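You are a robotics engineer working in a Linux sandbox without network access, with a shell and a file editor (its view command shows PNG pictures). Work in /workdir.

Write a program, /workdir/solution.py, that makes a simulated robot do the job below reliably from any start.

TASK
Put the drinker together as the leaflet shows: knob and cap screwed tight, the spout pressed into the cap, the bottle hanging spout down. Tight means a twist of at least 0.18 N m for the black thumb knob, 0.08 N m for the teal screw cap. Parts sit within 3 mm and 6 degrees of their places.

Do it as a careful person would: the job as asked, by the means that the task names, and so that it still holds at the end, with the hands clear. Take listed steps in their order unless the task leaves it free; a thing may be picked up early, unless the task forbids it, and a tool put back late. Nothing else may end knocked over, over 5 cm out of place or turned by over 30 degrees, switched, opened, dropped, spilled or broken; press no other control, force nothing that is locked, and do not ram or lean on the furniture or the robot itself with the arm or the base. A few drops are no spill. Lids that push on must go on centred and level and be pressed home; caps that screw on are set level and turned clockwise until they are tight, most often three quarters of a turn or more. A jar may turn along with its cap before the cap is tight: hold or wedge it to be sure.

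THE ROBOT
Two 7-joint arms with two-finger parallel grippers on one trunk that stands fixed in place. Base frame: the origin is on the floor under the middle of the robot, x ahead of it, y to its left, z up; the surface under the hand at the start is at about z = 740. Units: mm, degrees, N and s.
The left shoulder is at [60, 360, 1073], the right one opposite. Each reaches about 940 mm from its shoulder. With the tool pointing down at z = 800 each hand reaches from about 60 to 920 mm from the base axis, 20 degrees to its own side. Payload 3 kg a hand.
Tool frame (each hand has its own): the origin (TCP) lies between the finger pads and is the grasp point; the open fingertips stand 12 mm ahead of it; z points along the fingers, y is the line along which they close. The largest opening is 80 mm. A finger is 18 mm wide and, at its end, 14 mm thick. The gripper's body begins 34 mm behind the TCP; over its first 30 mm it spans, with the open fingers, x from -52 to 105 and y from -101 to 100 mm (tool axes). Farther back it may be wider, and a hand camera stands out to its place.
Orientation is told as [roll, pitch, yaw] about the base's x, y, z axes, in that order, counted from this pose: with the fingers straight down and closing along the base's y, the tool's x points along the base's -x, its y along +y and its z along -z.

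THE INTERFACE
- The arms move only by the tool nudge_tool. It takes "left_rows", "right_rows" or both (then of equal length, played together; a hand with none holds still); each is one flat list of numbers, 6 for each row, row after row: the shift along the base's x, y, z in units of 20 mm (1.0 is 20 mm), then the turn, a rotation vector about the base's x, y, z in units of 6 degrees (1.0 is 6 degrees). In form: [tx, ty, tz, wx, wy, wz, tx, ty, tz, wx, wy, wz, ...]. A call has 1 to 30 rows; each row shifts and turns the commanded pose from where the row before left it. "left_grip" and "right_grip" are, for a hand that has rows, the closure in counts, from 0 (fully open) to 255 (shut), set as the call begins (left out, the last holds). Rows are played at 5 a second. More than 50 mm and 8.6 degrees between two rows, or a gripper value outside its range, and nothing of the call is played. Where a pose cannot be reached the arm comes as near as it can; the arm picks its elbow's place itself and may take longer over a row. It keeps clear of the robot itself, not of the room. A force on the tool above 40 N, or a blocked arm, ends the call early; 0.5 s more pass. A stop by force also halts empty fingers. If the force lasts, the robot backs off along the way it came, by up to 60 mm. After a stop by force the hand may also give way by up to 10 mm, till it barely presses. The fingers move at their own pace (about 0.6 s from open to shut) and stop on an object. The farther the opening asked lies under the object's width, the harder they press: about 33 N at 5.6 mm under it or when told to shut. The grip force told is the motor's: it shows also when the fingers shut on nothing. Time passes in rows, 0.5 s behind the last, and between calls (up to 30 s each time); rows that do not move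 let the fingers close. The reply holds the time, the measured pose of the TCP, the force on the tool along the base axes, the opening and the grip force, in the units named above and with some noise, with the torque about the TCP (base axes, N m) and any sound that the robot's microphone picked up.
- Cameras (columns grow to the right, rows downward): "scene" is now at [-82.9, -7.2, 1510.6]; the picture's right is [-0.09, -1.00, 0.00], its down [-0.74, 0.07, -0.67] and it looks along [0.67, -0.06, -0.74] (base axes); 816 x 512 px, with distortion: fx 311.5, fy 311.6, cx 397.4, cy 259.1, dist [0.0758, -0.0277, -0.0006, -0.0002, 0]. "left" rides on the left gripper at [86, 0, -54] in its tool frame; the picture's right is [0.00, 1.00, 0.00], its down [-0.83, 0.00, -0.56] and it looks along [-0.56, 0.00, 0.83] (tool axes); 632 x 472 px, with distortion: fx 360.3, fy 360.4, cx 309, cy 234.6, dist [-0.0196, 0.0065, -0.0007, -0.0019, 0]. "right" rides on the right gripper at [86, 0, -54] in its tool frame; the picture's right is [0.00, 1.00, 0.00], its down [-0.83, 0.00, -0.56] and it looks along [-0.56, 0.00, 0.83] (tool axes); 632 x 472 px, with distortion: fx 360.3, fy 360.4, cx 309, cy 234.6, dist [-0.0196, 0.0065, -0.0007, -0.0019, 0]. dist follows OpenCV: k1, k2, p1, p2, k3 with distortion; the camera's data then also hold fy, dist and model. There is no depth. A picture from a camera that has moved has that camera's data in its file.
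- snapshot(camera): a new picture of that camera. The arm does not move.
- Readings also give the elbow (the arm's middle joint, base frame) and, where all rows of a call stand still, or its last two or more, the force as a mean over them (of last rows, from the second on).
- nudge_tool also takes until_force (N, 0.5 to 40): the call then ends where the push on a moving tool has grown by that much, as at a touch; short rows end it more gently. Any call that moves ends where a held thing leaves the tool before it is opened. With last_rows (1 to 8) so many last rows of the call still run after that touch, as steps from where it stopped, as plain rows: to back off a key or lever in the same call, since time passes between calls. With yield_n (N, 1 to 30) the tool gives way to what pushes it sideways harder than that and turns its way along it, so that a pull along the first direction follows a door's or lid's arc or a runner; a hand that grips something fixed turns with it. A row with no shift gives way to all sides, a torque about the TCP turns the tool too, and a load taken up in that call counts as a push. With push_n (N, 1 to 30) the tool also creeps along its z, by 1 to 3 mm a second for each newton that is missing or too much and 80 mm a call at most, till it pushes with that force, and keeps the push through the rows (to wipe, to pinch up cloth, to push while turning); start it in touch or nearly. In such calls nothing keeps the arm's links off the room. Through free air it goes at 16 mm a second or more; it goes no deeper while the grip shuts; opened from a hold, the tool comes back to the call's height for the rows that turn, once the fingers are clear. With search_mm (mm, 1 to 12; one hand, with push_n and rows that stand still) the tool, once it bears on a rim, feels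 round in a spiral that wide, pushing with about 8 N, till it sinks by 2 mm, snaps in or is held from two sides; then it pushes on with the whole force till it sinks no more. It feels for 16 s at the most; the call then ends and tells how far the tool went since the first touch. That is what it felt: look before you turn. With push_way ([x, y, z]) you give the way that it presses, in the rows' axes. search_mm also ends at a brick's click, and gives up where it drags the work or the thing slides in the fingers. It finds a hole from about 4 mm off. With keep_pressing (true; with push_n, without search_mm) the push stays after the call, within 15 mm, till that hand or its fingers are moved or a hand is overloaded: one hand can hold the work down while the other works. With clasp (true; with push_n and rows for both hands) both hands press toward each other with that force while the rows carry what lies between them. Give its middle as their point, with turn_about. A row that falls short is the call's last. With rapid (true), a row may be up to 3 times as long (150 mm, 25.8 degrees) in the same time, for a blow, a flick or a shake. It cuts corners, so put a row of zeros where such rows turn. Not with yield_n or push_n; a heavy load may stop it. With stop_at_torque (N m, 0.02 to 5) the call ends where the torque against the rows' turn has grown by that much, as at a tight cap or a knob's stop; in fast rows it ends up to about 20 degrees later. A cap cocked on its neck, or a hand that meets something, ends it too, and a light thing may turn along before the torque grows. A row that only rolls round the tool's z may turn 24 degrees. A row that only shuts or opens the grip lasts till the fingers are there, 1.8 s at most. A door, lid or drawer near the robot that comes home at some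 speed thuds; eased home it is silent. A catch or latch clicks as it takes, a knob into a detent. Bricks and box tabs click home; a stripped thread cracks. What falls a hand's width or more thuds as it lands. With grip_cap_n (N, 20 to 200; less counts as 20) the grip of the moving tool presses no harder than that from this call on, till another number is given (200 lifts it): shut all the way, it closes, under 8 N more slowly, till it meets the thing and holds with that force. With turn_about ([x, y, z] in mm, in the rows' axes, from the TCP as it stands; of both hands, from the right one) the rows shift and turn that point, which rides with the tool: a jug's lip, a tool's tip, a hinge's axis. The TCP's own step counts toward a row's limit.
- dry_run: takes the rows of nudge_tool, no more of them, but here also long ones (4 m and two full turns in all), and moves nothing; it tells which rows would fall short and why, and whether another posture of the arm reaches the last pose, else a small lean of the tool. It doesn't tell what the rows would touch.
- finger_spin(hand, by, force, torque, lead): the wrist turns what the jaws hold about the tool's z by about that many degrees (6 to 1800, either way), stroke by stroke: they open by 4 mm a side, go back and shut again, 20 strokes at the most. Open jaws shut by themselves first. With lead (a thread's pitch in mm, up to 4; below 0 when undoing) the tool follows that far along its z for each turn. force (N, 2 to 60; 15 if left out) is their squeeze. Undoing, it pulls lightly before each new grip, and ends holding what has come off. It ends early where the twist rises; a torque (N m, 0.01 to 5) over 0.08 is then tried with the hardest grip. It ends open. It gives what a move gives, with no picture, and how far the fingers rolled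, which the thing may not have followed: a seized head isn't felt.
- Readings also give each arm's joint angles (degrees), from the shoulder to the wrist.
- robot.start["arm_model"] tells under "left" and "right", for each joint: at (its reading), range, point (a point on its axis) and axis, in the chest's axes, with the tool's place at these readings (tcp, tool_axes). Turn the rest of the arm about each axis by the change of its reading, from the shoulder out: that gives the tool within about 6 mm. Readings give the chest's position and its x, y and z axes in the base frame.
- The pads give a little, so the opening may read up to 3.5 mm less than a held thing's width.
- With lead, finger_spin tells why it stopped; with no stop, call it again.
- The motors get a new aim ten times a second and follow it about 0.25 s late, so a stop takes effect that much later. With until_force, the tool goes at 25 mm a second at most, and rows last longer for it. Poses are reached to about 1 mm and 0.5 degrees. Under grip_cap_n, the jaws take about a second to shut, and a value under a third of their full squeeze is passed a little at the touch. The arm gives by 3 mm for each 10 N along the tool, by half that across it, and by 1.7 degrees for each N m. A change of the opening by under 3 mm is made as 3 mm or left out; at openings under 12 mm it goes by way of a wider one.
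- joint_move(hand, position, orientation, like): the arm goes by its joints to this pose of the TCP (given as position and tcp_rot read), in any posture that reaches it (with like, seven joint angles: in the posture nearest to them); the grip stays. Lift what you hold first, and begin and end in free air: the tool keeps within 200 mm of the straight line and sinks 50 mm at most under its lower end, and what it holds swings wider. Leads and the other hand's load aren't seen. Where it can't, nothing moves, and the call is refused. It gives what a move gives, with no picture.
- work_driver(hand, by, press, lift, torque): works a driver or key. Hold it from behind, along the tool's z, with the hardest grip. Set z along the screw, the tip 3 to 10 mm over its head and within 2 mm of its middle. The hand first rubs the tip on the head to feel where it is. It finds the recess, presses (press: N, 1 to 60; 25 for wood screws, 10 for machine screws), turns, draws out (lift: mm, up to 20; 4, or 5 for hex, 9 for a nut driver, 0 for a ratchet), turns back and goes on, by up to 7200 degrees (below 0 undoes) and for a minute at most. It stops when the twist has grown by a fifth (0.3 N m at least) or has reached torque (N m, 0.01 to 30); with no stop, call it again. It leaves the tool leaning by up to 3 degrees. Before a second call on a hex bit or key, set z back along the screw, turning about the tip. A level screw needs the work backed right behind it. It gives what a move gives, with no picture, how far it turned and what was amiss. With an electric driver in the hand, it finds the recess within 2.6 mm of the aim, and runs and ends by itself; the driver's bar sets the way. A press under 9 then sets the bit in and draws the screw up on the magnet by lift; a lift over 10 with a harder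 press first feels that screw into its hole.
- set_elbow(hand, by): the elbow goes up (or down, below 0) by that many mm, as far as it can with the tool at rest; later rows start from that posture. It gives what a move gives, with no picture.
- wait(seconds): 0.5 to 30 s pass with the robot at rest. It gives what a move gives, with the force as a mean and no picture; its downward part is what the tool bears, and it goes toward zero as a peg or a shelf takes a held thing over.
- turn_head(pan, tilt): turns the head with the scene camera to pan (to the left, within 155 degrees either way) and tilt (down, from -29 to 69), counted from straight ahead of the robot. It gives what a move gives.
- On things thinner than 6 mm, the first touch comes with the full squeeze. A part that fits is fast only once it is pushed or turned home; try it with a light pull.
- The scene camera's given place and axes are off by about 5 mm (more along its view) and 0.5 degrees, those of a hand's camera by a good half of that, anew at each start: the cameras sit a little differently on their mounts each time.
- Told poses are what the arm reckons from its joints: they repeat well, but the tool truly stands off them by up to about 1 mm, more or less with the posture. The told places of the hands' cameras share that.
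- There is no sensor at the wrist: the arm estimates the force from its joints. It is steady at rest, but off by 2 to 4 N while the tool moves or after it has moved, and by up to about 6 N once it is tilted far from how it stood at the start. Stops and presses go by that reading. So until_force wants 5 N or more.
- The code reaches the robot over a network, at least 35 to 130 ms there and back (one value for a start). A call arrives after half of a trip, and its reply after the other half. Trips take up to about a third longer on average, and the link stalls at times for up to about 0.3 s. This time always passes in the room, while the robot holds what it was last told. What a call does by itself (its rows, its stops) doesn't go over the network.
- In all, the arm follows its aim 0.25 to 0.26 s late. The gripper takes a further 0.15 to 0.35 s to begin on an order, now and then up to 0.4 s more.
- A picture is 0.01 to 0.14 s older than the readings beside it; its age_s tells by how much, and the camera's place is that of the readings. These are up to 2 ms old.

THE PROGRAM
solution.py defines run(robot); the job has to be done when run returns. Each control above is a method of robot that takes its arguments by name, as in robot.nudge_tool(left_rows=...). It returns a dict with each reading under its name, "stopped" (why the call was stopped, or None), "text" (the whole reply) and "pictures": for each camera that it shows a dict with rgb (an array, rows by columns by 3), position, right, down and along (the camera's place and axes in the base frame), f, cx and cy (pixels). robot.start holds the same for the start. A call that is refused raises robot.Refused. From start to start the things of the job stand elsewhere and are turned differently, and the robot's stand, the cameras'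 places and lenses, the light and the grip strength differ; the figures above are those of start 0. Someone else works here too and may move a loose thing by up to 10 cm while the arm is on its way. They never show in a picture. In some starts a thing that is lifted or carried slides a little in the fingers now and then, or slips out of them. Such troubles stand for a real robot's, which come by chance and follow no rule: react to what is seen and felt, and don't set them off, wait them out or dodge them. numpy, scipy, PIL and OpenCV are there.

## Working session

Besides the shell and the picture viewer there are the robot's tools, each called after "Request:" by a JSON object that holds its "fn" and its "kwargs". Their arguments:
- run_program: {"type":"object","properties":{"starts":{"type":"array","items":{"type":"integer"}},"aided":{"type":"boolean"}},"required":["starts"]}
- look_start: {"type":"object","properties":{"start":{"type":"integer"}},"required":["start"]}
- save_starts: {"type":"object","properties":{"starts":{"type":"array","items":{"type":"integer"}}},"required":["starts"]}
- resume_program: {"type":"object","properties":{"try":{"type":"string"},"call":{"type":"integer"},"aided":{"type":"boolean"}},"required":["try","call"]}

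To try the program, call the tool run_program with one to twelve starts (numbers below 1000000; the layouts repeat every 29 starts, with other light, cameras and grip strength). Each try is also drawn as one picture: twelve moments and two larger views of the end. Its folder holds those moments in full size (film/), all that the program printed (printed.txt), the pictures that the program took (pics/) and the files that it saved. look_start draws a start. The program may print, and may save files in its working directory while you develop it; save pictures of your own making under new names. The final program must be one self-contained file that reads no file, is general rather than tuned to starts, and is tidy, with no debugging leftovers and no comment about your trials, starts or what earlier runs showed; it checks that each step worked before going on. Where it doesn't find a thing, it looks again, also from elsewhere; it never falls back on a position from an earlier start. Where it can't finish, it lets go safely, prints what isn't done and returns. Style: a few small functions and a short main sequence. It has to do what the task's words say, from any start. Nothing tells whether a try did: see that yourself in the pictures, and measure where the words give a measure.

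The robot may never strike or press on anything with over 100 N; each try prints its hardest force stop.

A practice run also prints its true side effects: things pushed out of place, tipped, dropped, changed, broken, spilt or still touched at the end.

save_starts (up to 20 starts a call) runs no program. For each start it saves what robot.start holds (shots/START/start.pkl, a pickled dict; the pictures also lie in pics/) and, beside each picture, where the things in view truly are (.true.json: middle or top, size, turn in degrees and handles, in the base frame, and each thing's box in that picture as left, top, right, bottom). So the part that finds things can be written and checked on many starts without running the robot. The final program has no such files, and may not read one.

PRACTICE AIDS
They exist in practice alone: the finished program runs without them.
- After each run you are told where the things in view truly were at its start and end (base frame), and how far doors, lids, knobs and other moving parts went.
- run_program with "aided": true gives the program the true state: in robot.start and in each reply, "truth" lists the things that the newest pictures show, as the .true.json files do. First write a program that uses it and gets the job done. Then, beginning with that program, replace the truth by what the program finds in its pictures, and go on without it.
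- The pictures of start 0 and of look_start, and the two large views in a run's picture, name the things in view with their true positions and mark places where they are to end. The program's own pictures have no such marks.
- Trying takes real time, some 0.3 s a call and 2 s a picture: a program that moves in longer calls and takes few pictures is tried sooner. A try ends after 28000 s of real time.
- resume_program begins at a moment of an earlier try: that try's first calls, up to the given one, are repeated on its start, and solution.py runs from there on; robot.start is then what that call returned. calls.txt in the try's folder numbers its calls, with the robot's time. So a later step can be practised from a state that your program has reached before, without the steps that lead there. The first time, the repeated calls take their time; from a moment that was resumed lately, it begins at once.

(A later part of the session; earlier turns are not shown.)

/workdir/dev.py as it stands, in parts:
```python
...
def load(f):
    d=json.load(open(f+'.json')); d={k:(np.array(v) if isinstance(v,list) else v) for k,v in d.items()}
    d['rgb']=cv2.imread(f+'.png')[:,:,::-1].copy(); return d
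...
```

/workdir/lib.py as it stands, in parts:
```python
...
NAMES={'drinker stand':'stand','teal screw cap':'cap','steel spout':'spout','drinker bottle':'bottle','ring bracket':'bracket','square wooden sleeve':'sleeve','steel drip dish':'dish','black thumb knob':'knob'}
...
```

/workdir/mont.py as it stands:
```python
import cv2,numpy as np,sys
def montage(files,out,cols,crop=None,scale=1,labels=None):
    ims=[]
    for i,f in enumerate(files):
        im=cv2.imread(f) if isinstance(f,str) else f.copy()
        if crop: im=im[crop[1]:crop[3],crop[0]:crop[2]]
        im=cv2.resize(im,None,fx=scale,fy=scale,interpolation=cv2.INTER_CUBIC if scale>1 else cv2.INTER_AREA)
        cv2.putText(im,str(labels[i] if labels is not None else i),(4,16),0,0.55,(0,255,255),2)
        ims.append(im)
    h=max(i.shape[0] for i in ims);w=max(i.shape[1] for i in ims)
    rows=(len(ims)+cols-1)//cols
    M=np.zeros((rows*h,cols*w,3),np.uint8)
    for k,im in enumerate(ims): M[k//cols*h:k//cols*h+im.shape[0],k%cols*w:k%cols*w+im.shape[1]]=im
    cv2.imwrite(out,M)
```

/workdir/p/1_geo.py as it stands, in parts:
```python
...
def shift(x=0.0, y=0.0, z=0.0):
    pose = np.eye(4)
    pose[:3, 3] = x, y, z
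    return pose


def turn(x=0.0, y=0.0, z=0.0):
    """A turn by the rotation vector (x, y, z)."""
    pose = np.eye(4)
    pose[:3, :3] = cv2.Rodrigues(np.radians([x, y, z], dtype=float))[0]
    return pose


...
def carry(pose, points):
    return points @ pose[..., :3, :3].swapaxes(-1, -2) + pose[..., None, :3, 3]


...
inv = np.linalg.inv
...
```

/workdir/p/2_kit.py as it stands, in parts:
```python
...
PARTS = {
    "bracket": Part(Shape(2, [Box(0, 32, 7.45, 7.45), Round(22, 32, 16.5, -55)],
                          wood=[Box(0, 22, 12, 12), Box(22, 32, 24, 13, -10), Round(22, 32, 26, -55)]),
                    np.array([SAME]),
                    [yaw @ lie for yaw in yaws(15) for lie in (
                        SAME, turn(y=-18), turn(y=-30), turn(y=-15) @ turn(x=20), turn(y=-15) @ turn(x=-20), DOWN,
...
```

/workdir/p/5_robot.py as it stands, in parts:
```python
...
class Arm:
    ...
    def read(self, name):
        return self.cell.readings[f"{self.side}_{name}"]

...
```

```bash
cd /workdir; cat p/5_robot.py; cat exp_run.py devtail.py
```

```text
# ---------------------------------------------------------------- the arms

STILL = [[0.0] * 6]
CEILING = Shape(100, air=[Box(0, 130, 400, 600)])
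FROM_ABOVE, HEAD_ON = (20, 60, 110), ()
Choice = namedtuple("Choice", "cost pose")
NO_CHOICE = Choice(np.inf, None)


def viewing(target, distance, yaw=0, pitch=0):
    """The tool pose whose camera looks at the target."""
    return shift(*target) @ turn(z=yaw) @ turn(y=pitch) @ DOWN @ shift(*-distance * CAMERA[:3, 2] - CAMERA[:3, 3])


class Arm:
    def __init__(self, cell, side):
        self.cell, self.side, self.sign = cell, side, 1 if side == "left" else -1
        start = cell.readings
        self.chain = Chain(start["arm_model"][side], frame(start["chest position"], start["chest axes"]))
        self.mount, self.green = SAME, None
        self.aim, self.load, self.grasp = self.pose, None, None

    def read(self, name):
        return self.cell.readings[f"{self.side}_{name}"]

    @property
    def other(self):
        return self.cell.arms[self.sign > 0]

    @property
    def pose(self):
        axes = Rotation.from_euler("xyz", self.read("tcp_rot"), degrees=True).as_matrix().T
        return frame(self.read("position"), axes) @ DOWN

    @property
    def load_pose(self):
        return self.pose @ inv(self.grasp.pose)

    def bodies(self, opening=None):
        """Hand, fingers and load in the tool's frame; given an opening, the empty hand so far open."""
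        load = [(PARTS[self.load].shape, inv(self.grasp.pose))] if self.load and opening is None else []
        return [(HAND, SAME), (fingers(round(opening or self.read("opening"))), SAME)] + load

    def obstacles(self, without=(), together=False):
        other = [(shape, self.other.pose @ pose) for shape, pose in self.other.bodies()] if together else []
        return self.cell.obstacles(without) + other

    def gaps(self, poses, joints, bodies, obstacles):
        """How far the bodies and the forearm keep from each obstacle: obstacles by poses."""
        points = self.chain.forward(joints)[1]
        spine = np.concatenate([np.linspace(points[:, 3], points[:, 5], 6, axis=1), points[:, 6:]], 1)
        spine = spine + (poses - self.chain.forward(joints)[0])[:, None, :3, 3]
        return np.array([np.min([shape.gap(poses @ local, other, place) for shape, local in bodies]
                                + [other.distance(carry(inv(place), spine)).min(1) - 70], 0)
                         for other, place in obstacles])

    def choose(self, poses, opening, obstacles, costs=0.0, rises=FROM_ABOVE, limit=np.inf):
        """The pose that is best reached and has most room, on its way in too."""
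        joints, room = self.chain.solve(poses)
        crossing = -self.sign * poses[:, 1, 3]
        costs = (costs + 0.3 * np.maximum(25 - room, 0) + 0.01 * np.abs(joints[:, 6] - EASY_POSTURE[6])
                 + 0.02 * np.maximum(crossing, 0) + np.where((room < 3) | (crossing > 220), np.inf, 0))
        best, soft = Choice(limit, None), np.array([shape is not FLOOR for shape, _ in obstacles])
        for n in np.argsort(costs):
            if costs[n] >= best.cost - 0.3:
                break
            way = np.array([poses[n] @ shift(z=-back) for back in (0, 15, 35)] + [shift(z=up) @ poses[n] for up in rises])
            gaps = self.gaps(way, np.tile(joints[n], (len(way), 1)), self.bodies(opening), obstacles).min(1)
            cost = costs[n] + np.sum(np.maximum(8 - gaps[soft], 0) ** 2) / 4
            if gaps.min() > 0.9 and cost < best.cost:
                best = Choice(cost, poses[n])
        return best if best.pose is not None else NO_CHOICE

    def order(self, control, **arguments):
        """Calls one of the robot's controls; returns why it was stopped, if so."""
        try:
            self.cell.readings = getattr(self.cell.robot, control)(**arguments)
        except self.cell.robot.Refused as refusal:
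            raise Trouble(f"{control} was refused: {refusal}") from refusal
        for arm in self.cell.arms:
            if arm.load and arm.read("opening") < 0.6 * arm.grasp.width:
                name, arm.load, arm.aim, self.aim = arm.load, None, arm.pose, self.pose
                raise Trouble(f"the {name} slipped out of the fingers")
        return self.cell.readings["stopped"]

    def play(self, rows, **options):
        """Plays rows of (shift in mm, turn in degrees); returns why they were stopped, if so."""
        flat = (np.array(rows) / [20, 20, 20, 6, 6, 6]).ravel().tolist()
        return self.order("nudge_tool", **{f"{self.side}_rows": flat}, **options)

    def line(self, goal, step=30, **options):
        """Goes straight to a pose; returns why it stopped short, if so."""
        way = np.r_[(goal - self.aim)[:3, 3], rotvec(goal @ inv(self.aim))]
        count = int(min(30, np.ceil(max(norm(way[:3]) / step, norm(way[3:]) / 8, 1))))
        stopped = self.play([way / count] * count, **options)
        self.aim = self.pose if stopped else goal
        return stopped

    def jump(self, goal):
        """Goes to a pose by the joints, which is the more exact way."""
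        joints, _ = self.chain.solve(goal[None])
        euler = Rotation.from_matrix((goal @ DOWN)[:3, :3]).as_euler("xyz", degrees=True)
        stopped = self.order("joint_move", hand=self.side, position=goal[:3, 3].tolist(), orientation=euler.tolist(),
                             like=joints[0].tolist())
        self.aim = self.pose if stopped else goal
        if stopped:
            raise Trouble(f"the {self.side} arm was stopped on its way: {stopped}")

    def travel(self, goal, together=False):
        """Rises, crosses over the things on the table and comes down to a pose. The other arm makes room first."""
        if not together:
            self.other.park()
        obstacles = self.obstacles(together=together) + [(CEILING, self.cell.stand)]
        for height in self.cell.stand[2, 3] + np.arange(160, 450, 35):
            start, end = (shift(z=max(0, height - pose[2, 3])) @ pose for pose in (self.aim, goal))
            joints, room = self.chain.solve(np.array([start, end]))
            rises = start[2, 3] > self.aim[2, 3] + 1
            path = np.linspace(joints[0] if rises else self.read("joint angles"), joints[1], 14)
            if room[1] >= 0 and self.gaps(self.chain.forward(path)[0], path, self.bodies(), obstacles).min() > 8:
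                break
        else:
            raise Trouble(f"the {self.side} arm has no clear way")
        if rises:
            self.line(start)
        self.jump(end)
        if end[2, 3] > goal[2, 3]:
            self.jump(goal)

    def park(self):
        x, y, z = self.cell.stand[:3, 3]
        rest = shift(min(x, 520), y / 2 + 390 * self.sign, z + 350) @ DOWN
        if not np.allclose(self.aim, rest):
            self.travel(rest, together=True)

    def grip(self, opening):
        self.play(STILL, **{f"{self.side}_grip": int(np.clip(255 * (1 - opening / 80), 0, 255))})

    def look(self):
        picture = self.cell.robot.snapshot(camera=self.side)["pictures"][self.side]
        hands = [(fingers(round(arm.read("opening"))), arm.pose) for arm in self.cell.arms]
        return View(picture, self.mount, self.green, hands)


# ---------------------------------------------------------------- what is where

FOUND = 0.2


class Cell:
    """The robot and what it knows of the things before it."""

    def __init__(self, robot):
        self.robot, self.readings = robot, robot.start
        self.arms = [Arm(self, side) for side in ("left", "right")]
        self.stand, self.leaflet = shift(450, 0, TABLE_HEIGHT + BOARD_THICKNESS), None
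        self.places = {}
        self.loose = ["bracket", "sleeve", "bottle", "dish", "knob", "cap", "spout"]

    def obstacles(self, without=()):
        fixed = [(shape, self.stand) for shape in (FLOOR, FIXTURES, STAND)]
        fixed += [(LEAFLET, self.leaflet)] if self.leaflet is not None else []
        return fixed + [(PARTS[name].shape, pose) for name, pose in self.places.items() if name not in without]

    def screened(self, views, without=()):
        """The views, with all known things but the named ones marked as standing in the way."""
        for view in views:
            view.screens[2:] = self.obstacles(without)[1:]
        return views


def overview(cell, arm, x, y):
    """Takes an arm's camera high over this place on the board."""
    target = carry(cell.stand, np.array([[x + 80, y, 0]]))[0]
    poses = [viewing(target, distance, 0, pitch) for distance in (480, 430, 380) for pitch in (22, 14, 6)]
    choice = arm.choose(np.array(poses), 80, arm.obstacles(), 2.0 * np.arange(len(poses)))
    if choice.pose is None:
        raise Trouble(f"the {arm.side} arm cannot get over the board")
    arm.travel(choice.pose)


def look_round(cell):
    """Finds the board with the head's camera."""
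    for arm in cell.arms:
        arm.park()
    for head in (None, (0, 45), (25, 45), (-25, 45), (0, 30), (0, 60)):
        if head:
            cell.arms[0].order("turn_head", pan=head[0], tilt=head[1])
        board = find_board(View(cell.robot.snapshot(camera="scene")["pictures"]["scene"]))
        if board is not None:
            return board
    raise Trouble("the board was not found")


def get_bearings(cell, attempt):
    """Measures how the hand cameras sit and see colours, and where the stand and the leaflet are."""
    cell.stand, views = look_round(cell), []
    for arm in cell.arms:
        overview(cell, arm, -30 * attempt, 180 * arm.sign)
        arm.mount, sightings = SAME, []
        for opening in (70, 25):
            arm.grip(opening)
            sightings.append((arm.look(), arm.pose, arm.read("opening")))
        share, arm.mount = calibrate(sightings)
        if share < 0.55:
            raise Trouble(f"the {arm.side} camera does not see its fingers")
        view = sightings[-1][0]
        view.pose = view.pose @ arm.mount
        view.green = arm.green = board_green(view, cell.stand)
        views.append(view)
    score, stand = find_stand(views, cell.stand)
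    if score < FOUND:
        raise Trouble("the stand was not found")
    cell.stand = stand
    cell.leaflet = find_leaflet(views, stand)
    find_loose_parts(cell, views)


def find_loose_parts(cell, views):
    """Looks for each loose part where it was, and else all over the table."""
    before = {name: cell.places.pop(name, None) for name in cell.loose}
    for name in cell.loose:
        if name not in [arm.load for arm in cell.arms]:
            part, spread = PARTS[name], [3, 3, 1.5, 4, 4, 10]
            fit = Fit(0, None) if before[name] is None else judge(part.shape, [before[name]], cell.screened(views), spread)
            if fit.score < 1.5 * FOUND:
                fit = find(part, cell.screened(views), cell.stand, spread)
            if fit.score > 0.7 * FOUND:
                cell.places[name] = fit.pose


def survey(cell, attempt):
    """Looks over the whole table from two places, other ones at each attempt."""
    free, views = [arm for arm in cell.arms if not arm.load], []
    x, y = [(0, 180), (-70, 60), (50, 300), (50, 60), (-70, 300)][attempt % 5]
    for arm, y in zip(free * 2, (y, y if len(free) > 1 else y / 4)):
        overview(cell, arm, x, y * arm.sign)
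        views.append(arm.look())
    find_loose_parts(cell, views)


def close_views(cell, name):
    """Two near views of a thing, from different sides and as little hidden as can be."""
    shape, pose = PARTS[name].shape, cell.places[name]
    middle, points = shape.middle(pose), carry(pose, shape.hull[::3])
    angles = [(yaw, pitch) for yaw in range(0, 360, 30) for pitch in (0, 20, 40)]
    poses = np.array([viewing(middle, 150 + 1.3 * shape.size + 40, yaw, pitch) for yaw, pitch in angles])
    eyes = (poses @ CAMERA)[:, :3, 3]
    hidden = [np.any([other.hides(carry(inv(place), points), carry(inv(place), eye[None])[0])
                      for other, place in cell.obstacles([name])[1:]], 0).mean() for eye in eyes]
    costs, views = 60 * np.array(hidden) + 0.15 * np.array(angles)[:, 1], []
    arms = sorted((arm for arm in cell.arms if not arm.load), key=lambda arm: -arm.sign * middle[1])
    for _ in range(2):
        choice = arms[0].choose(poses, 60, arms[0].obstacles(), costs)
        if choice.pose is None:
            raise Trouble(f"the {name} is out of reach")
        arms[0].travel(choice.pose)
        views.append(arms[0].look())
        apart = angle(*((eye - middle) / norm(eye - middle)[..., None] for eye in (eyes, views[-1].eye)))
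        costs = costs + 0.6 * np.maximum(50 - apart, 0)
    return cell.screened(views, [name])


def locate(cell, name):
    """Measures where a loose part lies. If it is not where it was, the table is searched for it."""
    part = PARTS[name]
    for attempt in range(6):
        if attempt or name not in cell.places:
            survey(cell, attempt - 1 if name in cell.places else attempt)
        if name in cell.places:
            views = close_views(cell, name)
            poses = [cell.places[name]] + [
                pose for view in views for pose in guesses(
                    view, part.shape, part.rests, view.pixels(part.shape.middle(cell.places[name])[None])[0], cell.stand, 5)]
            score, pose = judge(part.shape, poses, views, [3, 3, 1.5, 4, 4, 10])
            if score > FOUND:
                cell.places[name] = pose
                return
    raise Trouble(f"the {name} was not found")
def run(robot):
    cell=Cell(robot)
    get_bearings(cell,0)
    t=robot.truth['leaflet']; robot.say('leaflet',None if cell.leaflet is None else (cell.leaflet[:3,3],rotvec(cell.leaflet)),t['centre'],t['yaw'])
    for name in cell.loose:
        try: locate(cell,name)
        except Trouble as e: print(e)
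        if name in cell.places and 'err' in _cmp(name,cell.places[name]) and norm(PARTS[name].shape.middle(cell.places[name])-_true(name)['centre'])>2.2: print(name,_cmp(name,cell.places[name]))


# ================= development only
import pickle as _pickle, time as _time, traceback as _tb
np.set_printoptions(precision=1, suppress=True, linewidth=200)
_NAMES={'drinker stand':'stand','teal screw cap':'cap','steel spout':'spout','drinker bottle':'bottle','ring bracket':'bracket','square wooden sleeve':'sleeve','steel drip dish':'dish','black thumb knob':'knob','drinker leaflet':'leaflet'}
class _Rec:
    def __init__(s, robot):
        s.r, s.Refused, s.log, s.truth, s.n = robot, robot.Refused, [], {}, 0
        s.start = dict(robot.start); s.note('start', {}, robot.start); s.out=open('trace.txt','w')
    def note(s, name, k, reply):
        for t in reply.get('truth') or []: s.truth[_NAMES.get(t['name'], t['name'])] = t
        r = dict(reply)
        if r.get('pictures'): r['pictures'] = {c: dict(p, rgb=cv2.imencode('.png', p['rgb'])[1]) for c, p in r['pictures'].items()}
        s.log.append((name, k, r))
    def say(s,*a): print(*a,file=s.out,flush=True)
    def __getattr__(s, name):
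        def call(**k):
            try: reply = getattr(s.r, name)(**k)
            except s.Refused as e:
                s.log.append((name,k,str(e))); s.say('   REFUSED',name,k,e); raise
            s.note(name, k, reply); s.n+=1
            h = k.get('hand') or ('left' if 'left_rows' in k else 'right' if 'right_rows' in k else None)
            if h:
                o={a:b for a,b in k.items() if not a.endswith('rows') and a not in('hand','position','orientation','like')}
                extra=[x for x in reply['text'].split('\n') if not x.startswith(('left_','right_','chest','head','time_s','left joints','right joints'))]
                s.say(f"   #{len(s.log)-1} {reply['time_s']:.0f}s {name[:5]} {h[0]}", np.array(reply[h+'_position']), np.array(reply[h+'_tcp_rot']), 'F', np.array(reply[h+'_ft_force']), 'M', reply[h+'_moment'], 'op', reply[h+'_opening'], o or '', ' | '.join(extra)[:260])
            else: s.say(f'   #{len(s.log)-1}',name,k)
            return reply
        return call
def _true(name):
    t=_R.truth.get({'capped bottle':'bottle','filled bottle':'bottle'}.get(name,name)); return t
def _cmp(name,pose):
    t=_true(name)
    if t is None or pose is None: return 'no truth' if t is None else 'None'
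    mid=carry(pose,np.array([[0,0,57.]]))[0] if name=='stand' else carry(pose,np.array([[0,0,50.]]))[0] if 'bottle' in name else PARTS[name].shape.middle(pose)
    return f"err {mid-t['centre']} tilt {angle(pose[:3,2],UP):.0f}/{t['tilt']} at {np.array(t['centre'])}"
_judge=judge
def judge(shape,poses,views,spread,*a,**k):
    t=_time.time(); f=_judge(shape,poses,views,spread,*a,**k); name=[n for n,p in PARTS.items() if p.shape is shape]; name=name[0] if name else 'stand'
    _R.say(f' judge {name} n{len(poses)} v{len(views)} score {f.score:.2f}',_cmp(name,f.pose),f'{_time.time()-t:.1f}s')
    if _SHOW is not None and f.pose is not None: _SHOW.append((len(_R.log)-1,name,f,shape,[(v,list(v.screens)) for v in views]))
    return f
_SHOW=None
_run=run
def run(robot):
    global _R
    _R=_Rec(robot); t=_time.time(); c=_time.process_time()
    try: _run(_R)
    except Exception: _R.say(_tb.format_exc()); print(_tb.format_exc()[-600:])
    print(f'real {_time.time()-t:.0f}s cpu {_time.process_time()-c:.0f}s')
    if type(robot).__name__!='Replay': _pickle.dump(_R.log,open('log.pkl','wb'))
```

```bash
cd /workdir; cat replay.py show.py lib.py t16.py; ls runs; cat t14.py
```

```text
"""replay.py RUN [solution]: runs a program on the recorded replies of a run (dev only)"""
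import sys,os,pickle,cv2,numpy as np
class Done(BaseException): pass
class Replay:
    replay=True
    class Refused(Exception): pass
    def __init__(s,run):
        s.log=pickle.load(open(run+'/log.pkl','rb')); s.i=0; s.start=s.dec(s.log[0][2])
    def dec(s,r):
        r=dict(r)
        if r.get('pictures'): r['pictures']={c:dict(p,rgb=cv2.imdecode(p['rgb'],1)) for c,p in r['pictures'].items()}
        return r
    def __getattr__(s,name):
        def call(**k):
            s.i+=1
            if s.i>=len(s.log) or s.i>getattr(Replay,'stop',1e9): raise Done
            n,k0,r=s.log[s.i]
            if n!=name: print('DIVERGED at',s.i,n,name); raise Done
            if isinstance(r,str): raise s.Refused(r)
            return s.dec(r)
        return call
def replay(run,sol=None,stop=1e9):
    run=os.path.abspath(run); g={'__name__':'sol'}; sol=os.path.abspath(sol) if sol else run+'/solution.py'
    exec(compile(open(sol).read(),sol,'exec'),g); g['_SHOW']=[]; Replay.stop=stop
    cwd=os.getcwd(); os.makedirs('/tmp/rp%d'%os.getpid(),exist_ok=True); os.chdir('/tmp/rp%d'%os.getpid())
    try: g['run'](Replay(run))
    except Done: pass
    os.chdir(cwd); return g
"""show.py RUN first last [names]: overlays of the fits between two call numbers"""
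from lib import *
from replay import replay
g=replay(sys.argv[1],None,int(sys.argv[3])); ims=[];lab=[]
for n,name,f,shape,views in g['_SHOW']:
    if n>=int(sys.argv[2]) and (len(sys.argv)<5 or name in sys.argv[4].split(',')):
        for v,scr in views:
            v.screens=scr; ims.append(draw(v,[(shape,f.pose)],int(os.environ.get('SZ',220)))); lab.append(f'{n} {name[:7]} {f.score:.2f}')
montage(ims,'v/a.png',1400//int(os.environ.get('SZ',220)),labels=lab)
import os,glob,time,sys,pickle
for _f in sorted(glob.glob('/workdir/p/[0-9]*.py')): exec(compile(open(_f).read(),_f,'exec'))
from mont import montage
np.set_printoptions(precision=2,suppress=True,linewidth=200)
NAMES={'drinker stand':'stand','teal screw cap':'cap','steel spout':'spout','drinker bottle':'bottle','ring bracket':'bracket','square wooden sleeve':'sleeve','steel drip dish':'dish','black thumb knob':'knob'}
def draw(view,things,s=3,pad=15,gamma=.75,full=False):
    px=np.vstack([view.pixels(sh.hull,P) for sh,P in things])
    lo=np.clip(px.min(0)-pad,0,view.limit).astype(int); hi=np.clip(px.max(0)+pad,0,view.limit).astype(int)
    if full: lo=np.zeros(2,int); hi=view.limit
    if (hi-lo).min()<4: return np.zeros((20,20,3),np.uint8)
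    if s>20: s=s/(hi-lo).max()
    im=(255*(view.rgb[lo[1]:hi[1],lo[0]:hi[0],::-1]/255)**gamma).astype(np.uint8)
    im=cv2.resize(im,None,fx=s,fy=s,interpolation=cv2.INTER_CUBIC)
    for sh,P in things:
        p,t=view.edges(sh,P)
        for u in (view.pixels(p,P)-lo+.5)*s-.5: cv2.circle(im,tuple(np.round(u*16).astype(int)),10,(255,0,255),-1,cv2.LINE_AA,4)
    return cv2.rotate(im,cv2.ROTATE_180)
from lib import *
L=pickle.load(open('v/labels.pkl','rb'))
BOARD=Shape(6,green=[Box(-17,0,150,390)])
def pads(opening):
    mirror=np.array([[[1,1,1]],[[1,-1,1]]]); p=np.linspace(PAD_EDGES[:,0],PAD_EDGES[:,1],8).reshape(-1,3); t=np.tile(PAD_EDGES[:,1]-PAD_EDGES[:,0],(8,1))/10
    return np.vstack((p+[0,opening/2,0])*mirror),np.vstack(t*mirror)
for f,l in list(L.items())[:14]:
    S=pickle.load(open(f,'rb'))
    for h in('left','right'):
        M=calibrate([(View(p),p['tool'],p['opening']) for p in S if p['hand']==h and p['tag'] in('fingers','survey')]).pose
        sights=[]
        for p in S:
            if p['hand']!=h: continue
            v=View(p,M,None,[(fingers(round(p['opening'])),p['tool'])]); v.f0=v.focal.copy(); v.c0=v.centre.copy()
            if p['tag'] in('fingers','survey'): sights.append((v,pads(p['opening']),p['tool'],3.))
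            sights.append((v,v.edges(STAND,l['poses']['stand']),l['poses']['stand'],.3))
            sights.append((v,v.edges(BOARD,l['poses']['stand']),l['poses']['stand'],.3))
            for k,t in l['truth'].items():
                if NAMES.get(k) in('cap','sleeve','bottle','dish') and not t['tilt']:
                    P=shift(*t['centre'][:2],t['foot_top_z'][0])@turn(z=t['yaw']); sights.append((v,v.edges(PARTS[NAMES[k]].shape,P),P,.3))
        res=[]
        for sp in (np.array([5,5,5,1,1,1,1e-3,1e-3,1e-3]),np.array([5,5,5,1,1,1,3,1e-3,1e-3])):
          x=np.zeros(9)
          for reach in (8,6,6,4,4,3,3,2,2):
            A=np.diag(sp**-2.);b=-x/sp**2;hit=[]
            for v,(p,t),P,wt in sights:
                if len(p)<5: continue
                def pr(x): v.focal=v.f0*(1+x[6]/100); v.centre=v.c0+x[7:]; return inv(twist(x[:6]))@inv(v.pose)@P
                n,off,cl=v.match(pr(x),p,t,reach); u=v.project(pr(x),p); J=np.array([((v.project(pr(x+1e-3*e),p)-u)*n).sum(1)/1e-3 for e in np.eye(9)])
                w=wt*cl/(1+(off/(.35*reach))**2); A+=(J*w)@J.T;b+=(J*w)@off; hit.append(cl*np.exp(-(off/1.2)**2))
            x+=np.linalg.solve(A,b)
          res.append((x[:7].copy(),np.concatenate(hit).mean()))
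        print(f[5:16],h[0],M[:3,3].round(1),'|',res[0][0][:6].round(1),round(res[0][1],2),'|',res[1][0].round(1),round(res[1][1],2))
002_start1
004_start0
005_start0
006_start28
007_start28
008_start10
008_start13
008_start19
008_start21
008_start25
008_start6
009_start30
009_start32
009_start36
009_start37
009_start41
009_start46
009_start49
009_start53
010_start0
011_start0
011_start13
012_start0
012_start13
from lib import *
L=pickle.load(open('v/labels.pkl','rb'))
def board_green(view,stand):
    g=np.stack(np.meshgrid(np.arange(-130,131,10),np.arange(-370,371,10),[0]),-1).reshape(-1,3)
    u=view.pixels(g,stand); b=sample(view.log,u[view.inside(u)][None])[0]
    b=b[b[:,1]>b[:,0]+.08]; y=b.mean(1)
    return np.median(b[(y>np.percentile(y,50))&(y<np.percentile(y,90))],0)
ims=[];lab=[]
for f,l in list(L.items())[int(sys.argv[1]):int(sys.argv[2])]:
    S=pickle.load(open(f,'rb')); M={};G={};stand=l['poses']['stand']; st=f.split('start')[1].split('/')[0]
    for h in('left','right'):
        M[h]=calibrate([(View(p),p['tool'],p['opening']) for p in S if p['hand']==h and p['tag'] in('fingers','survey')]).pose
        G[h]=board_green(View([p for p in S if p['hand']==h][0],M[h]),stand)
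    known=[(STAND,stand)]
    mk=lambda p:View(p,M[p['hand']],G[p['hand']],[(fingers(80),p['tool'])])
    V=[mk(p) for p in S if p['tag']=='survey']; out=st
    for n in list(PARTS)[:7]:
        for v in V: v.screens=v.screens[:1]+known
        t=time.time(); r=find(PARTS[n],V,stand,[3,3,1.5,4,4,10]); t=time.time()-t
        sh=PARTS[n].shape; c=[x for k,x in l['truth'].items() if NAMES.get(k)==n][0]
        if r.pose is None: out+=f' | {n} NONE'; continue
        e=norm(sh.middle(r.pose)-c['centre']); out+=f" | {n} {r.score:.2f} e{e:.1f} a{angle(r.pose[:3,2],UP):.0f}/{c['tilt']} {t:.1f}s"
        known=known+[(sh,r.pose)]
        if e>4 or r.score<.3:
            for v in V: v.screens=v.screens[:1]; ims.append(draw(v,[(sh,r.pose)],170)); lab.append(f'{st} {n} {r.score:.2f}')
    print(out)
if ims: montage(ims,sys.argv[3],8,labels=lab)
```

View /workdir/start0/pics/000_scene.png

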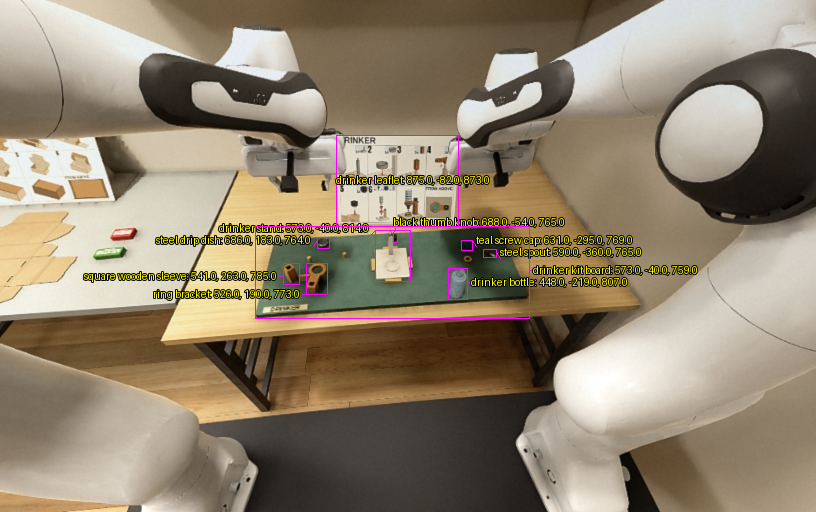

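```bash
cd /workdir; cat > t17.py <<'E'
from lib import *
import json
L=pickle.load(open('v/labels.pkl','rb'))
f=list(L)[0]; S=pickle.load(open(f,'rb'))
print([(p['hand'][0],p['tag'],round(p['opening'])) for p in S]); print(L[f]['poses'].keys())
for s in range(29):
    T={}
    for j in glob.glob(f'shots/{s}/pics/*.true.json'):
        d=json.load(open(j)); d=d if isinstance(d,list) else d.get('things',d)
        for t in d: T[NAMES.get(t['name'],t['name'])]=t
    st=T['stand']; P=shift(*st['centre'][:2],757)@turn(z=st['yaw'] if abs(st['yaw'])<45 else (st['yaw']+45)%90-45)
    print(s,np.array(st['centre'][:2]).astype(int),round(st['yaw']),' '.join(f"{n[:3]}({c[0]:.0f},{c[1]:.0f}{',t%d'%T[n]['tilt'] if T[n]['tilt'] and n not in('spout',) else ''})" for n in list(PARTS)[:7] if n in T for c in carry(inv(P),np.array([T[n]['centre']]))))
E
python3 t17.py; time python3 t16.py
```

```text
008_start10 l [ 0.1 -3.2 -7.2] | [-0.2 -1.   0.3 -0.6  0.  -0.1] 0.47 | [-0.3 -0.7  1.3 -0.5  0.1 -0.1 -0.9] 0.5
008_start10 r [0.4 0.7 7. ] | [-0.  -0.3 -0.3 -0.1  0.   0.1] 0.46 | [ 0.  -0.   0.8 -0.   0.   0.1 -0.9] 0.48
008_start13 l [-4.8 -0.1  1.2] | [ 0.2 -0.5  0.1 -0.3 -0.1  0.1] 0.47 | [ 0.1 -0.2  0.9 -0.2 -0.   0.1 -0.9] 0.51
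008_start13 r [1.2 0.8 1.6] | [-0.2 -0.1 -0.3  0.   0.1  0. ] 0.52 | [-0.2  0.   0.5  0.   0.1  0.  -0.7] 0.54
008_start19 l [ 1.9 -0.4  1.7] | [ 0.1 -0.4 -0.1 -0.2 -0.1 -0.1] 0.52 | [-0.1 -0.2  0.8 -0.2 -0.  -0.1 -0.7] 0.56
008_start19 r [2.2 1.6 0.1] | [-0.3 -0.7  0.1 -0.4  0.2  0. ] 0.48 | [-0.1 -0.5  0.9 -0.4  0.1  0.  -0.6] 0.49
008_start21 l [-1.3 -2.4 -1.3] | [ 0.2 -0.5  0.  -0.3 -0.1  0.1] 0.5 | [ 0.  -0.1  1.1 -0.1  0.   0.1 -1.1] 0.52
008_start21 r [ 1.6 -2.1  0.7] | [-0.1 -0.2 -0.5 -0.   0.1  0.1] 0.48 | [-0.1  0.1  0.8  0.1  0.1  0.1 -0.8] 0.5
008_start25 l [1.2 5.8 1.2] | [ 0.2 -0.  -0.1  0.  -0.1  0. ] 0.6 | [ 0.1  0.1  0.4  0.  -0.   0.  -0.5] 0.62
008_start25 r [-1.5  0.2 -4. ] | [-0.2 -0.5 -0.3 -0.2  0.  -0.1] 0.54 | [-0.  -0.2  0.5 -0.1 -0.1 -0.1 -0.5] 0.55
008_start6/ l [4.5 0.  2. ] | [-0.4 -0.1 -0.5  0.1  0.3 -0.1] 0.57 | [-0.5  0.   0.2  0.1  0.3 -0.  -0.5] 0.59
008_start6/ r [-0.5  1.2  1.4] | [-0.5 -0.1 -0.2 -0.   0.3 -0. ] 0.55 | [-0.3 -0.   0.6 -0.   0.2 -0.1 -0.7] 0.58
009_start30 l [-0.8 -0.6 -0.3] | [ 0.1 -0.1 -0.2 -0.  -0.1 -0.1] 0.52 | [-0.1 -0.1  0.6 -0.  -0.  -0.1 -0.7] 0.56
009_start30 r [-0.3 -0.1 10.9] | [ 0.3 -0.3 -0.3 -0.1 -0.1  0.2] 0.52 | [ 0.3 -0.2  0.5 -0.1 -0.2  0.1 -0.7] 0.55
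009_start32 l [-0.1  0.7 -0.3] | [ 0.1 -0.6  0.1 -0.3 -0.1 -0. ] 0.49 | [ 0.  -0.4  0.8 -0.2 -0.  -0.  -0.6] 0.5
009_start32 r [ 0.5 -1.1  3. ] | [-0.3 -0.7 -0.2 -0.3  0.2  0.2] 0.55 | [-0.  -0.3  1.1 -0.2  0.1  0.2 -0.9] 0.58
009_start36 l [-0.3 -2.2 -2.9] | [-0.3 -0.6  0.  -0.3  0.1 -0.2] 0.59 | [-0.4 -0.4  0.7 -0.2  0.1 -0.2 -0.6] 0.61
009_start36 r [ 0.3  1.8 -2.2] | [ 0.  -0.  -0.2  0.  -0.  -0. ] 0.62 | [ 0.1  0.1  0.4  0.1 -0.1 -0.  -0.5] 0.63
009_start37 l [-0.2  1.1 -4.2] | [-0.2 -0.5  0.  -0.3  0.1 -0.1] 0.54 | [-0.3 -0.4  0.7 -0.2  0.1 -0.  -0.5] 0.56
009_start37 r [-0.2 -0.8  4.7] | [-0.4 -0.2 -0.3 -0.   0.2 -0. ] 0.5 | [-0.4  0.   0.4  0.   0.2 -0.1 -0.6] 0.51
009_start41 l [-0.2 -0.5  0.3] | [ 0.  -0.6 -0.1 -0.3 -0.  -0.1] 0.47 | [-0.2 -0.6  1.1 -0.4  0.1 -0.1 -1. ] 0.51
009_start41 r [4.1 2.7 4.8] | [-0.2 -0.6  0.1 -0.3  0.1 -0. ] 0.54 | [-0.1 -0.5  0.7 -0.3  0.1 -0.  -0.5] 0.56
009_start46 l [-0.2 -1.1  0.2] | [-0.5 -0.5 -0.2 -0.2  0.3 -0.1] 0.54 | [-0.6 -0.3  0.5 -0.2  0.3 -0.1 -0.4] 0.55
009_start46 r [-1.9 -0.8  0.3] | [ 0.2 -0.3 -0.  -0.2 -0.1  0. ] 0.6 | [ 0.2 -0.2  0.6 -0.1 -0.1  0.  -0.5] 0.61
009_start49 l [0.9 0.4 1.2] | [ 0.1 -0.3 -0.5 -0.   0.   0.1] 0.58 | [-0.  -0.1  0.3  0.   0.   0.  -0.5] 0.59
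009_start49 r [-2.8 -1.8  1. ] | [ 0.2 -0.5 -0.4 -0.2 -0.2 -0. ] 0.56 | [ 0.2 -0.2  0.8 -0.1 -0.2 -0.  -0.7] 0.57
009_start53 l [-1.1  2.5  0.2] | [ 0.2 -1.   0.3 -0.6 -0.1  0. ] 0.59 | [ 0.1 -0.9  0.9 -0.5 -0.1  0.  -0.5] 0.6
009_start53 r [0.4 1.  3.9] | [ 0.2 -0.4 -0.2 -0.2 -0.1  0.1] 0.52 | [ 0.3 -0.3  0.8 -0.1 -0.2  0.1 -0.8] 0.55Traceback (most recent call last):
  File "/workdir/t17.py", line 5, in <module>
    print([(p['hand'][0],p['tag'],round(p['opening'])) for p in S]); print(L[f]['poses'].keys())
                                        ~^^^^^^^^^^^
KeyError: 'opening'

real	1m54.722s
user	1m42.611s
sys	0m12.423s
```

```bash
cd /workdir; sed -i "s/,round(p\['opening'\]))/)/" t17.py; cat >> t17.py <<'E'
for f in list(L)[:14]:
    S=pickle.load(open(f,'rb')); p=[p for p in S if p['hand']=='left'][0]; print(f[5:16],p['f'],p.get('fy'),p['cx'],p['cy'],p['dist'],p['rgb'].shape,p.get('model'))
E
python3 t17.py
```

```text
[('s', 'scene'), ('l', 'survey'), ('r', 'survey'), ('l', 'drinker stand'), ('l', 'steel spout'), ('l', 'ring bracket'), ('l', 'square wooden sleeve'), ('l', 'steel drip dish'), ('l', 'black thumb knob'), ('l', 'fingers'), ('l', 'fingers'), ('r', 'drinker stand'), ('r', 'teal screw cap'), ('r', 'drinker bottle'), ('r', 'fingers'), ('r', 'fingers')]
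dict_keys(['stand', 'cap', 'spout', 'bottle', 'bracket', 'sleeve', 'dish', 'knob'])
0 [573 -40] -90 bra(-47,230) sle(-32,303) bot(-125,-179) dis(113,223) kno(115,-14) cap(58,-255) spo(17,-320)
1 [523 -40] -90 bra(69,341,t18) sle(-119,-76) bot(-62,-147) dis(-89,172) kno(96,-7) cap(-135,87) spo(135,-169)
2 [573  10] -90 bra(-95,238,t18) sle(46,-181) bot(-108,-116) dis(-119,32) kno(134,202) cap(96,-21) spo(-128,-29)
3 [573  10] -90 bra(74,238,t18) sle(143,191) bot(55,-284) dis(-34,138) kno(-36,204) cap(66,-98) spo(-146,-95)
4 [573 -40] -90 bra(-45,256) sle(119,16) bot(-20,161) dis(-137,-95) kno(117,142) cap(-69,-216) spo(-25,-84)
5 [673  10] -90 bra(68,216,t18) sle(-54,150) bot(-7,-117) dis(120,-73) kno(-97,-39) cap(30,127) spo(-108,-116)
6 [473 -90] -90 bra(159,306,t32) sle(-119,114) bot(-69,-313) dis(-9,154) kno(-42,222) cap(-118,-164) spo(121,-3)
7 [523  10] -90 bra(-99,236,t18) sle(0,-160) bot(-145,23) dis(60,229) kno(-7,301) cap(-2,84) spo(66,-297)
8 [623 -90] -90 bra(-59,207,t18) sle(99,-180) bot(-75,-212) dis(-137,63) kno(92,98) cap(53,-241) spo(131,-57)
9 [623  60] -90 bra(2,356,t18) sle(-46,96) bot(63,-187) dis(-108,-60) kno(107,259) cap(-84,-223) spo(137,-94)
10 [523  10] -90 bra(-140,177,t18) sle(212,261,t90) bot(17,-175) dis(-26,180) kno(133,77) cap(100,-274) spo(139,26)
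11 [623 -40] -90 bra(6,340,t18) sle(127,-103) bot(54,116) dis(110,45) kno(131,268) cap(63,-287) spo(-106,-36)
12 [623  10] -90 bra(-31,308,t18) sle(-93,22) bot(-30,109) dis(-74,184) kno(121,268) cap(52,-265) spo(137,-115)
13 [623 -40] -90 bra(180,275,t30) sle(-85,254) bot(126,-9) dis(-112,34) kno(-135,105) cap(48,-206) spo(-128,-54)Traceback (most recent call last):
  File "/workdir/t17.py", line 11, in <module>
    st=T['stand']; P=shift(*st['centre'][:2],757)@turn(z=st['yaw'] if abs(st['yaw'])<45 else (st['yaw']+45)%90-45)
       ~^^^^^^^^^
KeyError: 'stand'
```

```bash
cd /workdir; sed -i "s/st=T\['stand'\];/st=T.get('stand') or T['drinker kit board'];/; s/for s in range(29)/for s in range(14,29)/" t17.py; python3 t17.py
```

```text
[('s', 'scene'), ('l', 'survey'), ('r', 'survey'), ('l', 'drinker stand'), ('l', 'steel spout'), ('l', 'ring bracket'), ('l', 'square wooden sleeve'), ('l', 'steel drip dish'), ('l', 'black thumb knob'), ('l', 'fingers'), ('l', 'fingers'), ('r', 'drinker stand'), ('r', 'teal screw cap'), ('r', 'drinker bottle'), ('r', 'fingers'), ('r', 'fingers')]
dict_keys(['stand', 'cap', 'spout', 'bottle', 'bracket', 'sleeve', 'dish', 'knob'])Traceback (most recent call last):
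  File "/workdir/t17.py", line 11, in <module>
    st=T.get('stand') or T['drinker kit board']; P=shift(*st['centre'][:2],757)@turn(z=st['yaw'] if abs(st['yaw'])<45 else (st['yaw']+45)%90-45)
                         ~^^^^^^^^^^^^^^^^^^^^^
KeyError: 'drinker kit board'
```

```bash
cd /workdir; python3 - <<'E'
import re
s=open('t17.py').read()
s=s.replace("    st=T.get('stand') or T['drinker kit board'];","    if 'stand' not in T: print(s,'no stand',list(T)); continue\n    st=T['stand'];")
open('t17.py','w').write(s)
E
python3 t17.py
```

```text
[('s', 'scene'), ('l', 'survey'), ('r', 'survey'), ('l', 'drinker stand'), ('l', 'steel spout'), ('l', 'ring bracket'), ('l', 'square wooden sleeve'), ('l', 'steel drip dish'), ('l', 'black thumb knob'), ('l', 'fingers'), ('l', 'fingers'), ('r', 'drinker stand'), ('r', 'teal screw cap'), ('r', 'drinker bottle'), ('r', 'fingers'), ('r', 'fingers')]
dict_keys(['stand', 'cap', 'spout', 'bottle', 'bracket', 'sleeve', 'dish', 'knob'])
14 no stand ['dish', 'sleeve', 'bracket', 'bottle', 'knob', 'cap', 'spout']
15 [623  60] -90 bra(-27,129,t18) sle(134,-110) bot(-52,-315) dis(-121,-142) kno(96,-45) cap(-51,-252) spo(116,40)
16 [523 -90] -90 bra(69,255,t18) sle(-50,338) bot(-92,-162) dis(-129,161) kno(-5,88) cap(107,-8) spo(-150,-32)
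17 [673  10] -90 bra(24,350,t18) sle(-63,310) bot(-135,80) dis(121,-62) kno(139,21) cap(87,-294) spo(23,-177)
18 [573  60] -90 bra(85,293,t18) sle(-139,-89) bot(4,-188) dis(-2,116) kno(4,289) cap(132,-185) spo(131,21)
19 [523 -40] -90 bra(-129,-37,t4) sle(-13,263) bot(-24,-294) dis(-83,147) kno(34,336) cap(123,97) spo(60,-157)
20 [623 110] -90 bra(34,276,t25) sle(-122,-17) bot(58,-314) dis(-107,126) kno(-82,292) cap(-45,-315) spo(-55,-102)
21 [623  10] -90 bra(-61,227) sle(21,181) bot(79,-208) dis(103,86) kno(194,262,t180) cap(-115,-206) spo(-2,-210)
22 [573  10] -90 bra(62,210,t18) sle(45,-106) bot(118,-110) dis(8,325) kno(-126,0) cap(-128,-215) spo(-25,-316)
23 [523  10] -90 bra(30,348,t18) sle(143,193) bot(-138,80) dis(-126,-8) kno(144,-131) cap(-42,-190) spo(-92,-268)
24 [573 -40] -90 bra(13,122,t6) sle(-107,60) bot(-118,-157) dis(-110,-23) kno(-118,220) cap(-112,151) spo(30,-339)
25 [473  10] -90 bra(-154,164,t32) sle(-9,209) bot(-148,-23) dis(115,64) kno(-55,285) cap(-118,-156) spo(31,-122)
26 [573 -40] -90 bra(30,343,t18) sle(-19,172) bot(101,-168) dis(10,101) kno(-57,92) cap(-129,-141) spo(-85,-83)
27 [573  60] -90 bra(-29,138,t18) sle(56,320) bot(36,-332) dis(109,-60) kno(-27,-94) cap(61,-169) spo(-66,-249)
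28 [523 -90] -90 bra(-72,298) sle(-30,100) bot(130,-191) dis(88,163) kno(144,71) cap(76,-268) spo(-118,-222)
008_start10 360.3 360.4 309.0 234.6 [-0.02  0.01 -0.   -0.    0.  ] (472, 632, 3) radial
008_start13 360.3 360.4 309.0 234.6 [-0.02  0.01 -0.   -0.    0.  ] (472, 632, 3) radial
008_start19 360.3 360.4 309.0 234.6 [-0.02  0.01 -0.   -0.    0.  ] (472, 632, 3) radial
008_start21 360.3 360.4 309.0 234.6 [-0.02  0.01 -0.   -0.    0.  ] (472, 632, 3) radial
008_start25 360.3 360.4 309.0 234.6 [-0.02  0.01 -0.   -0.    0.  ] (472, 632, 3) radial
008_start6/ 360.3 360.4 309.0 234.6 [-0.02  0.01 -0.   -0.    0.  ] (472, 632, 3) radial
009_start30 360.3 360.4 309.0 234.6 [-0.02  0.01 -0.   -0.    0.  ] (472, 632, 3) radial
009_start32 360.3 360.4 309.0 234.6 [-0.02  0.01 -0.   -0.    0.  ] (472, 632, 3) radial
009_start36 360.3 360.4 309.0 234.6 [-0.02  0.01 -0.   -0.    0.  ] (472, 632, 3) radial
009_start37 360.3 360.4 309.0 234.6 [-0.02  0.01 -0.   -0.    0.  ] (472, 632, 3) radial
009_start41 360.3 360.4 309.0 234.6 [-0.02  0.01 -0.   -0.    0.  ] (472, 632, 3) radial
009_start46 360.3 360.4 309.0 234.6 [-0.02  0.01 -0.   -0.    0.  ] (472, 632, 3) radial
009_start49 360.3 360.4 309.0 234.6 [-0.02  0.01 -0.   -0.    0.  ] (472, 632, 3) radial
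009_start53 360.3 360.4 309.0 234.6 [-0.02  0.01 -0.   -0.    0.  ] (472, 632, 3) radial
```

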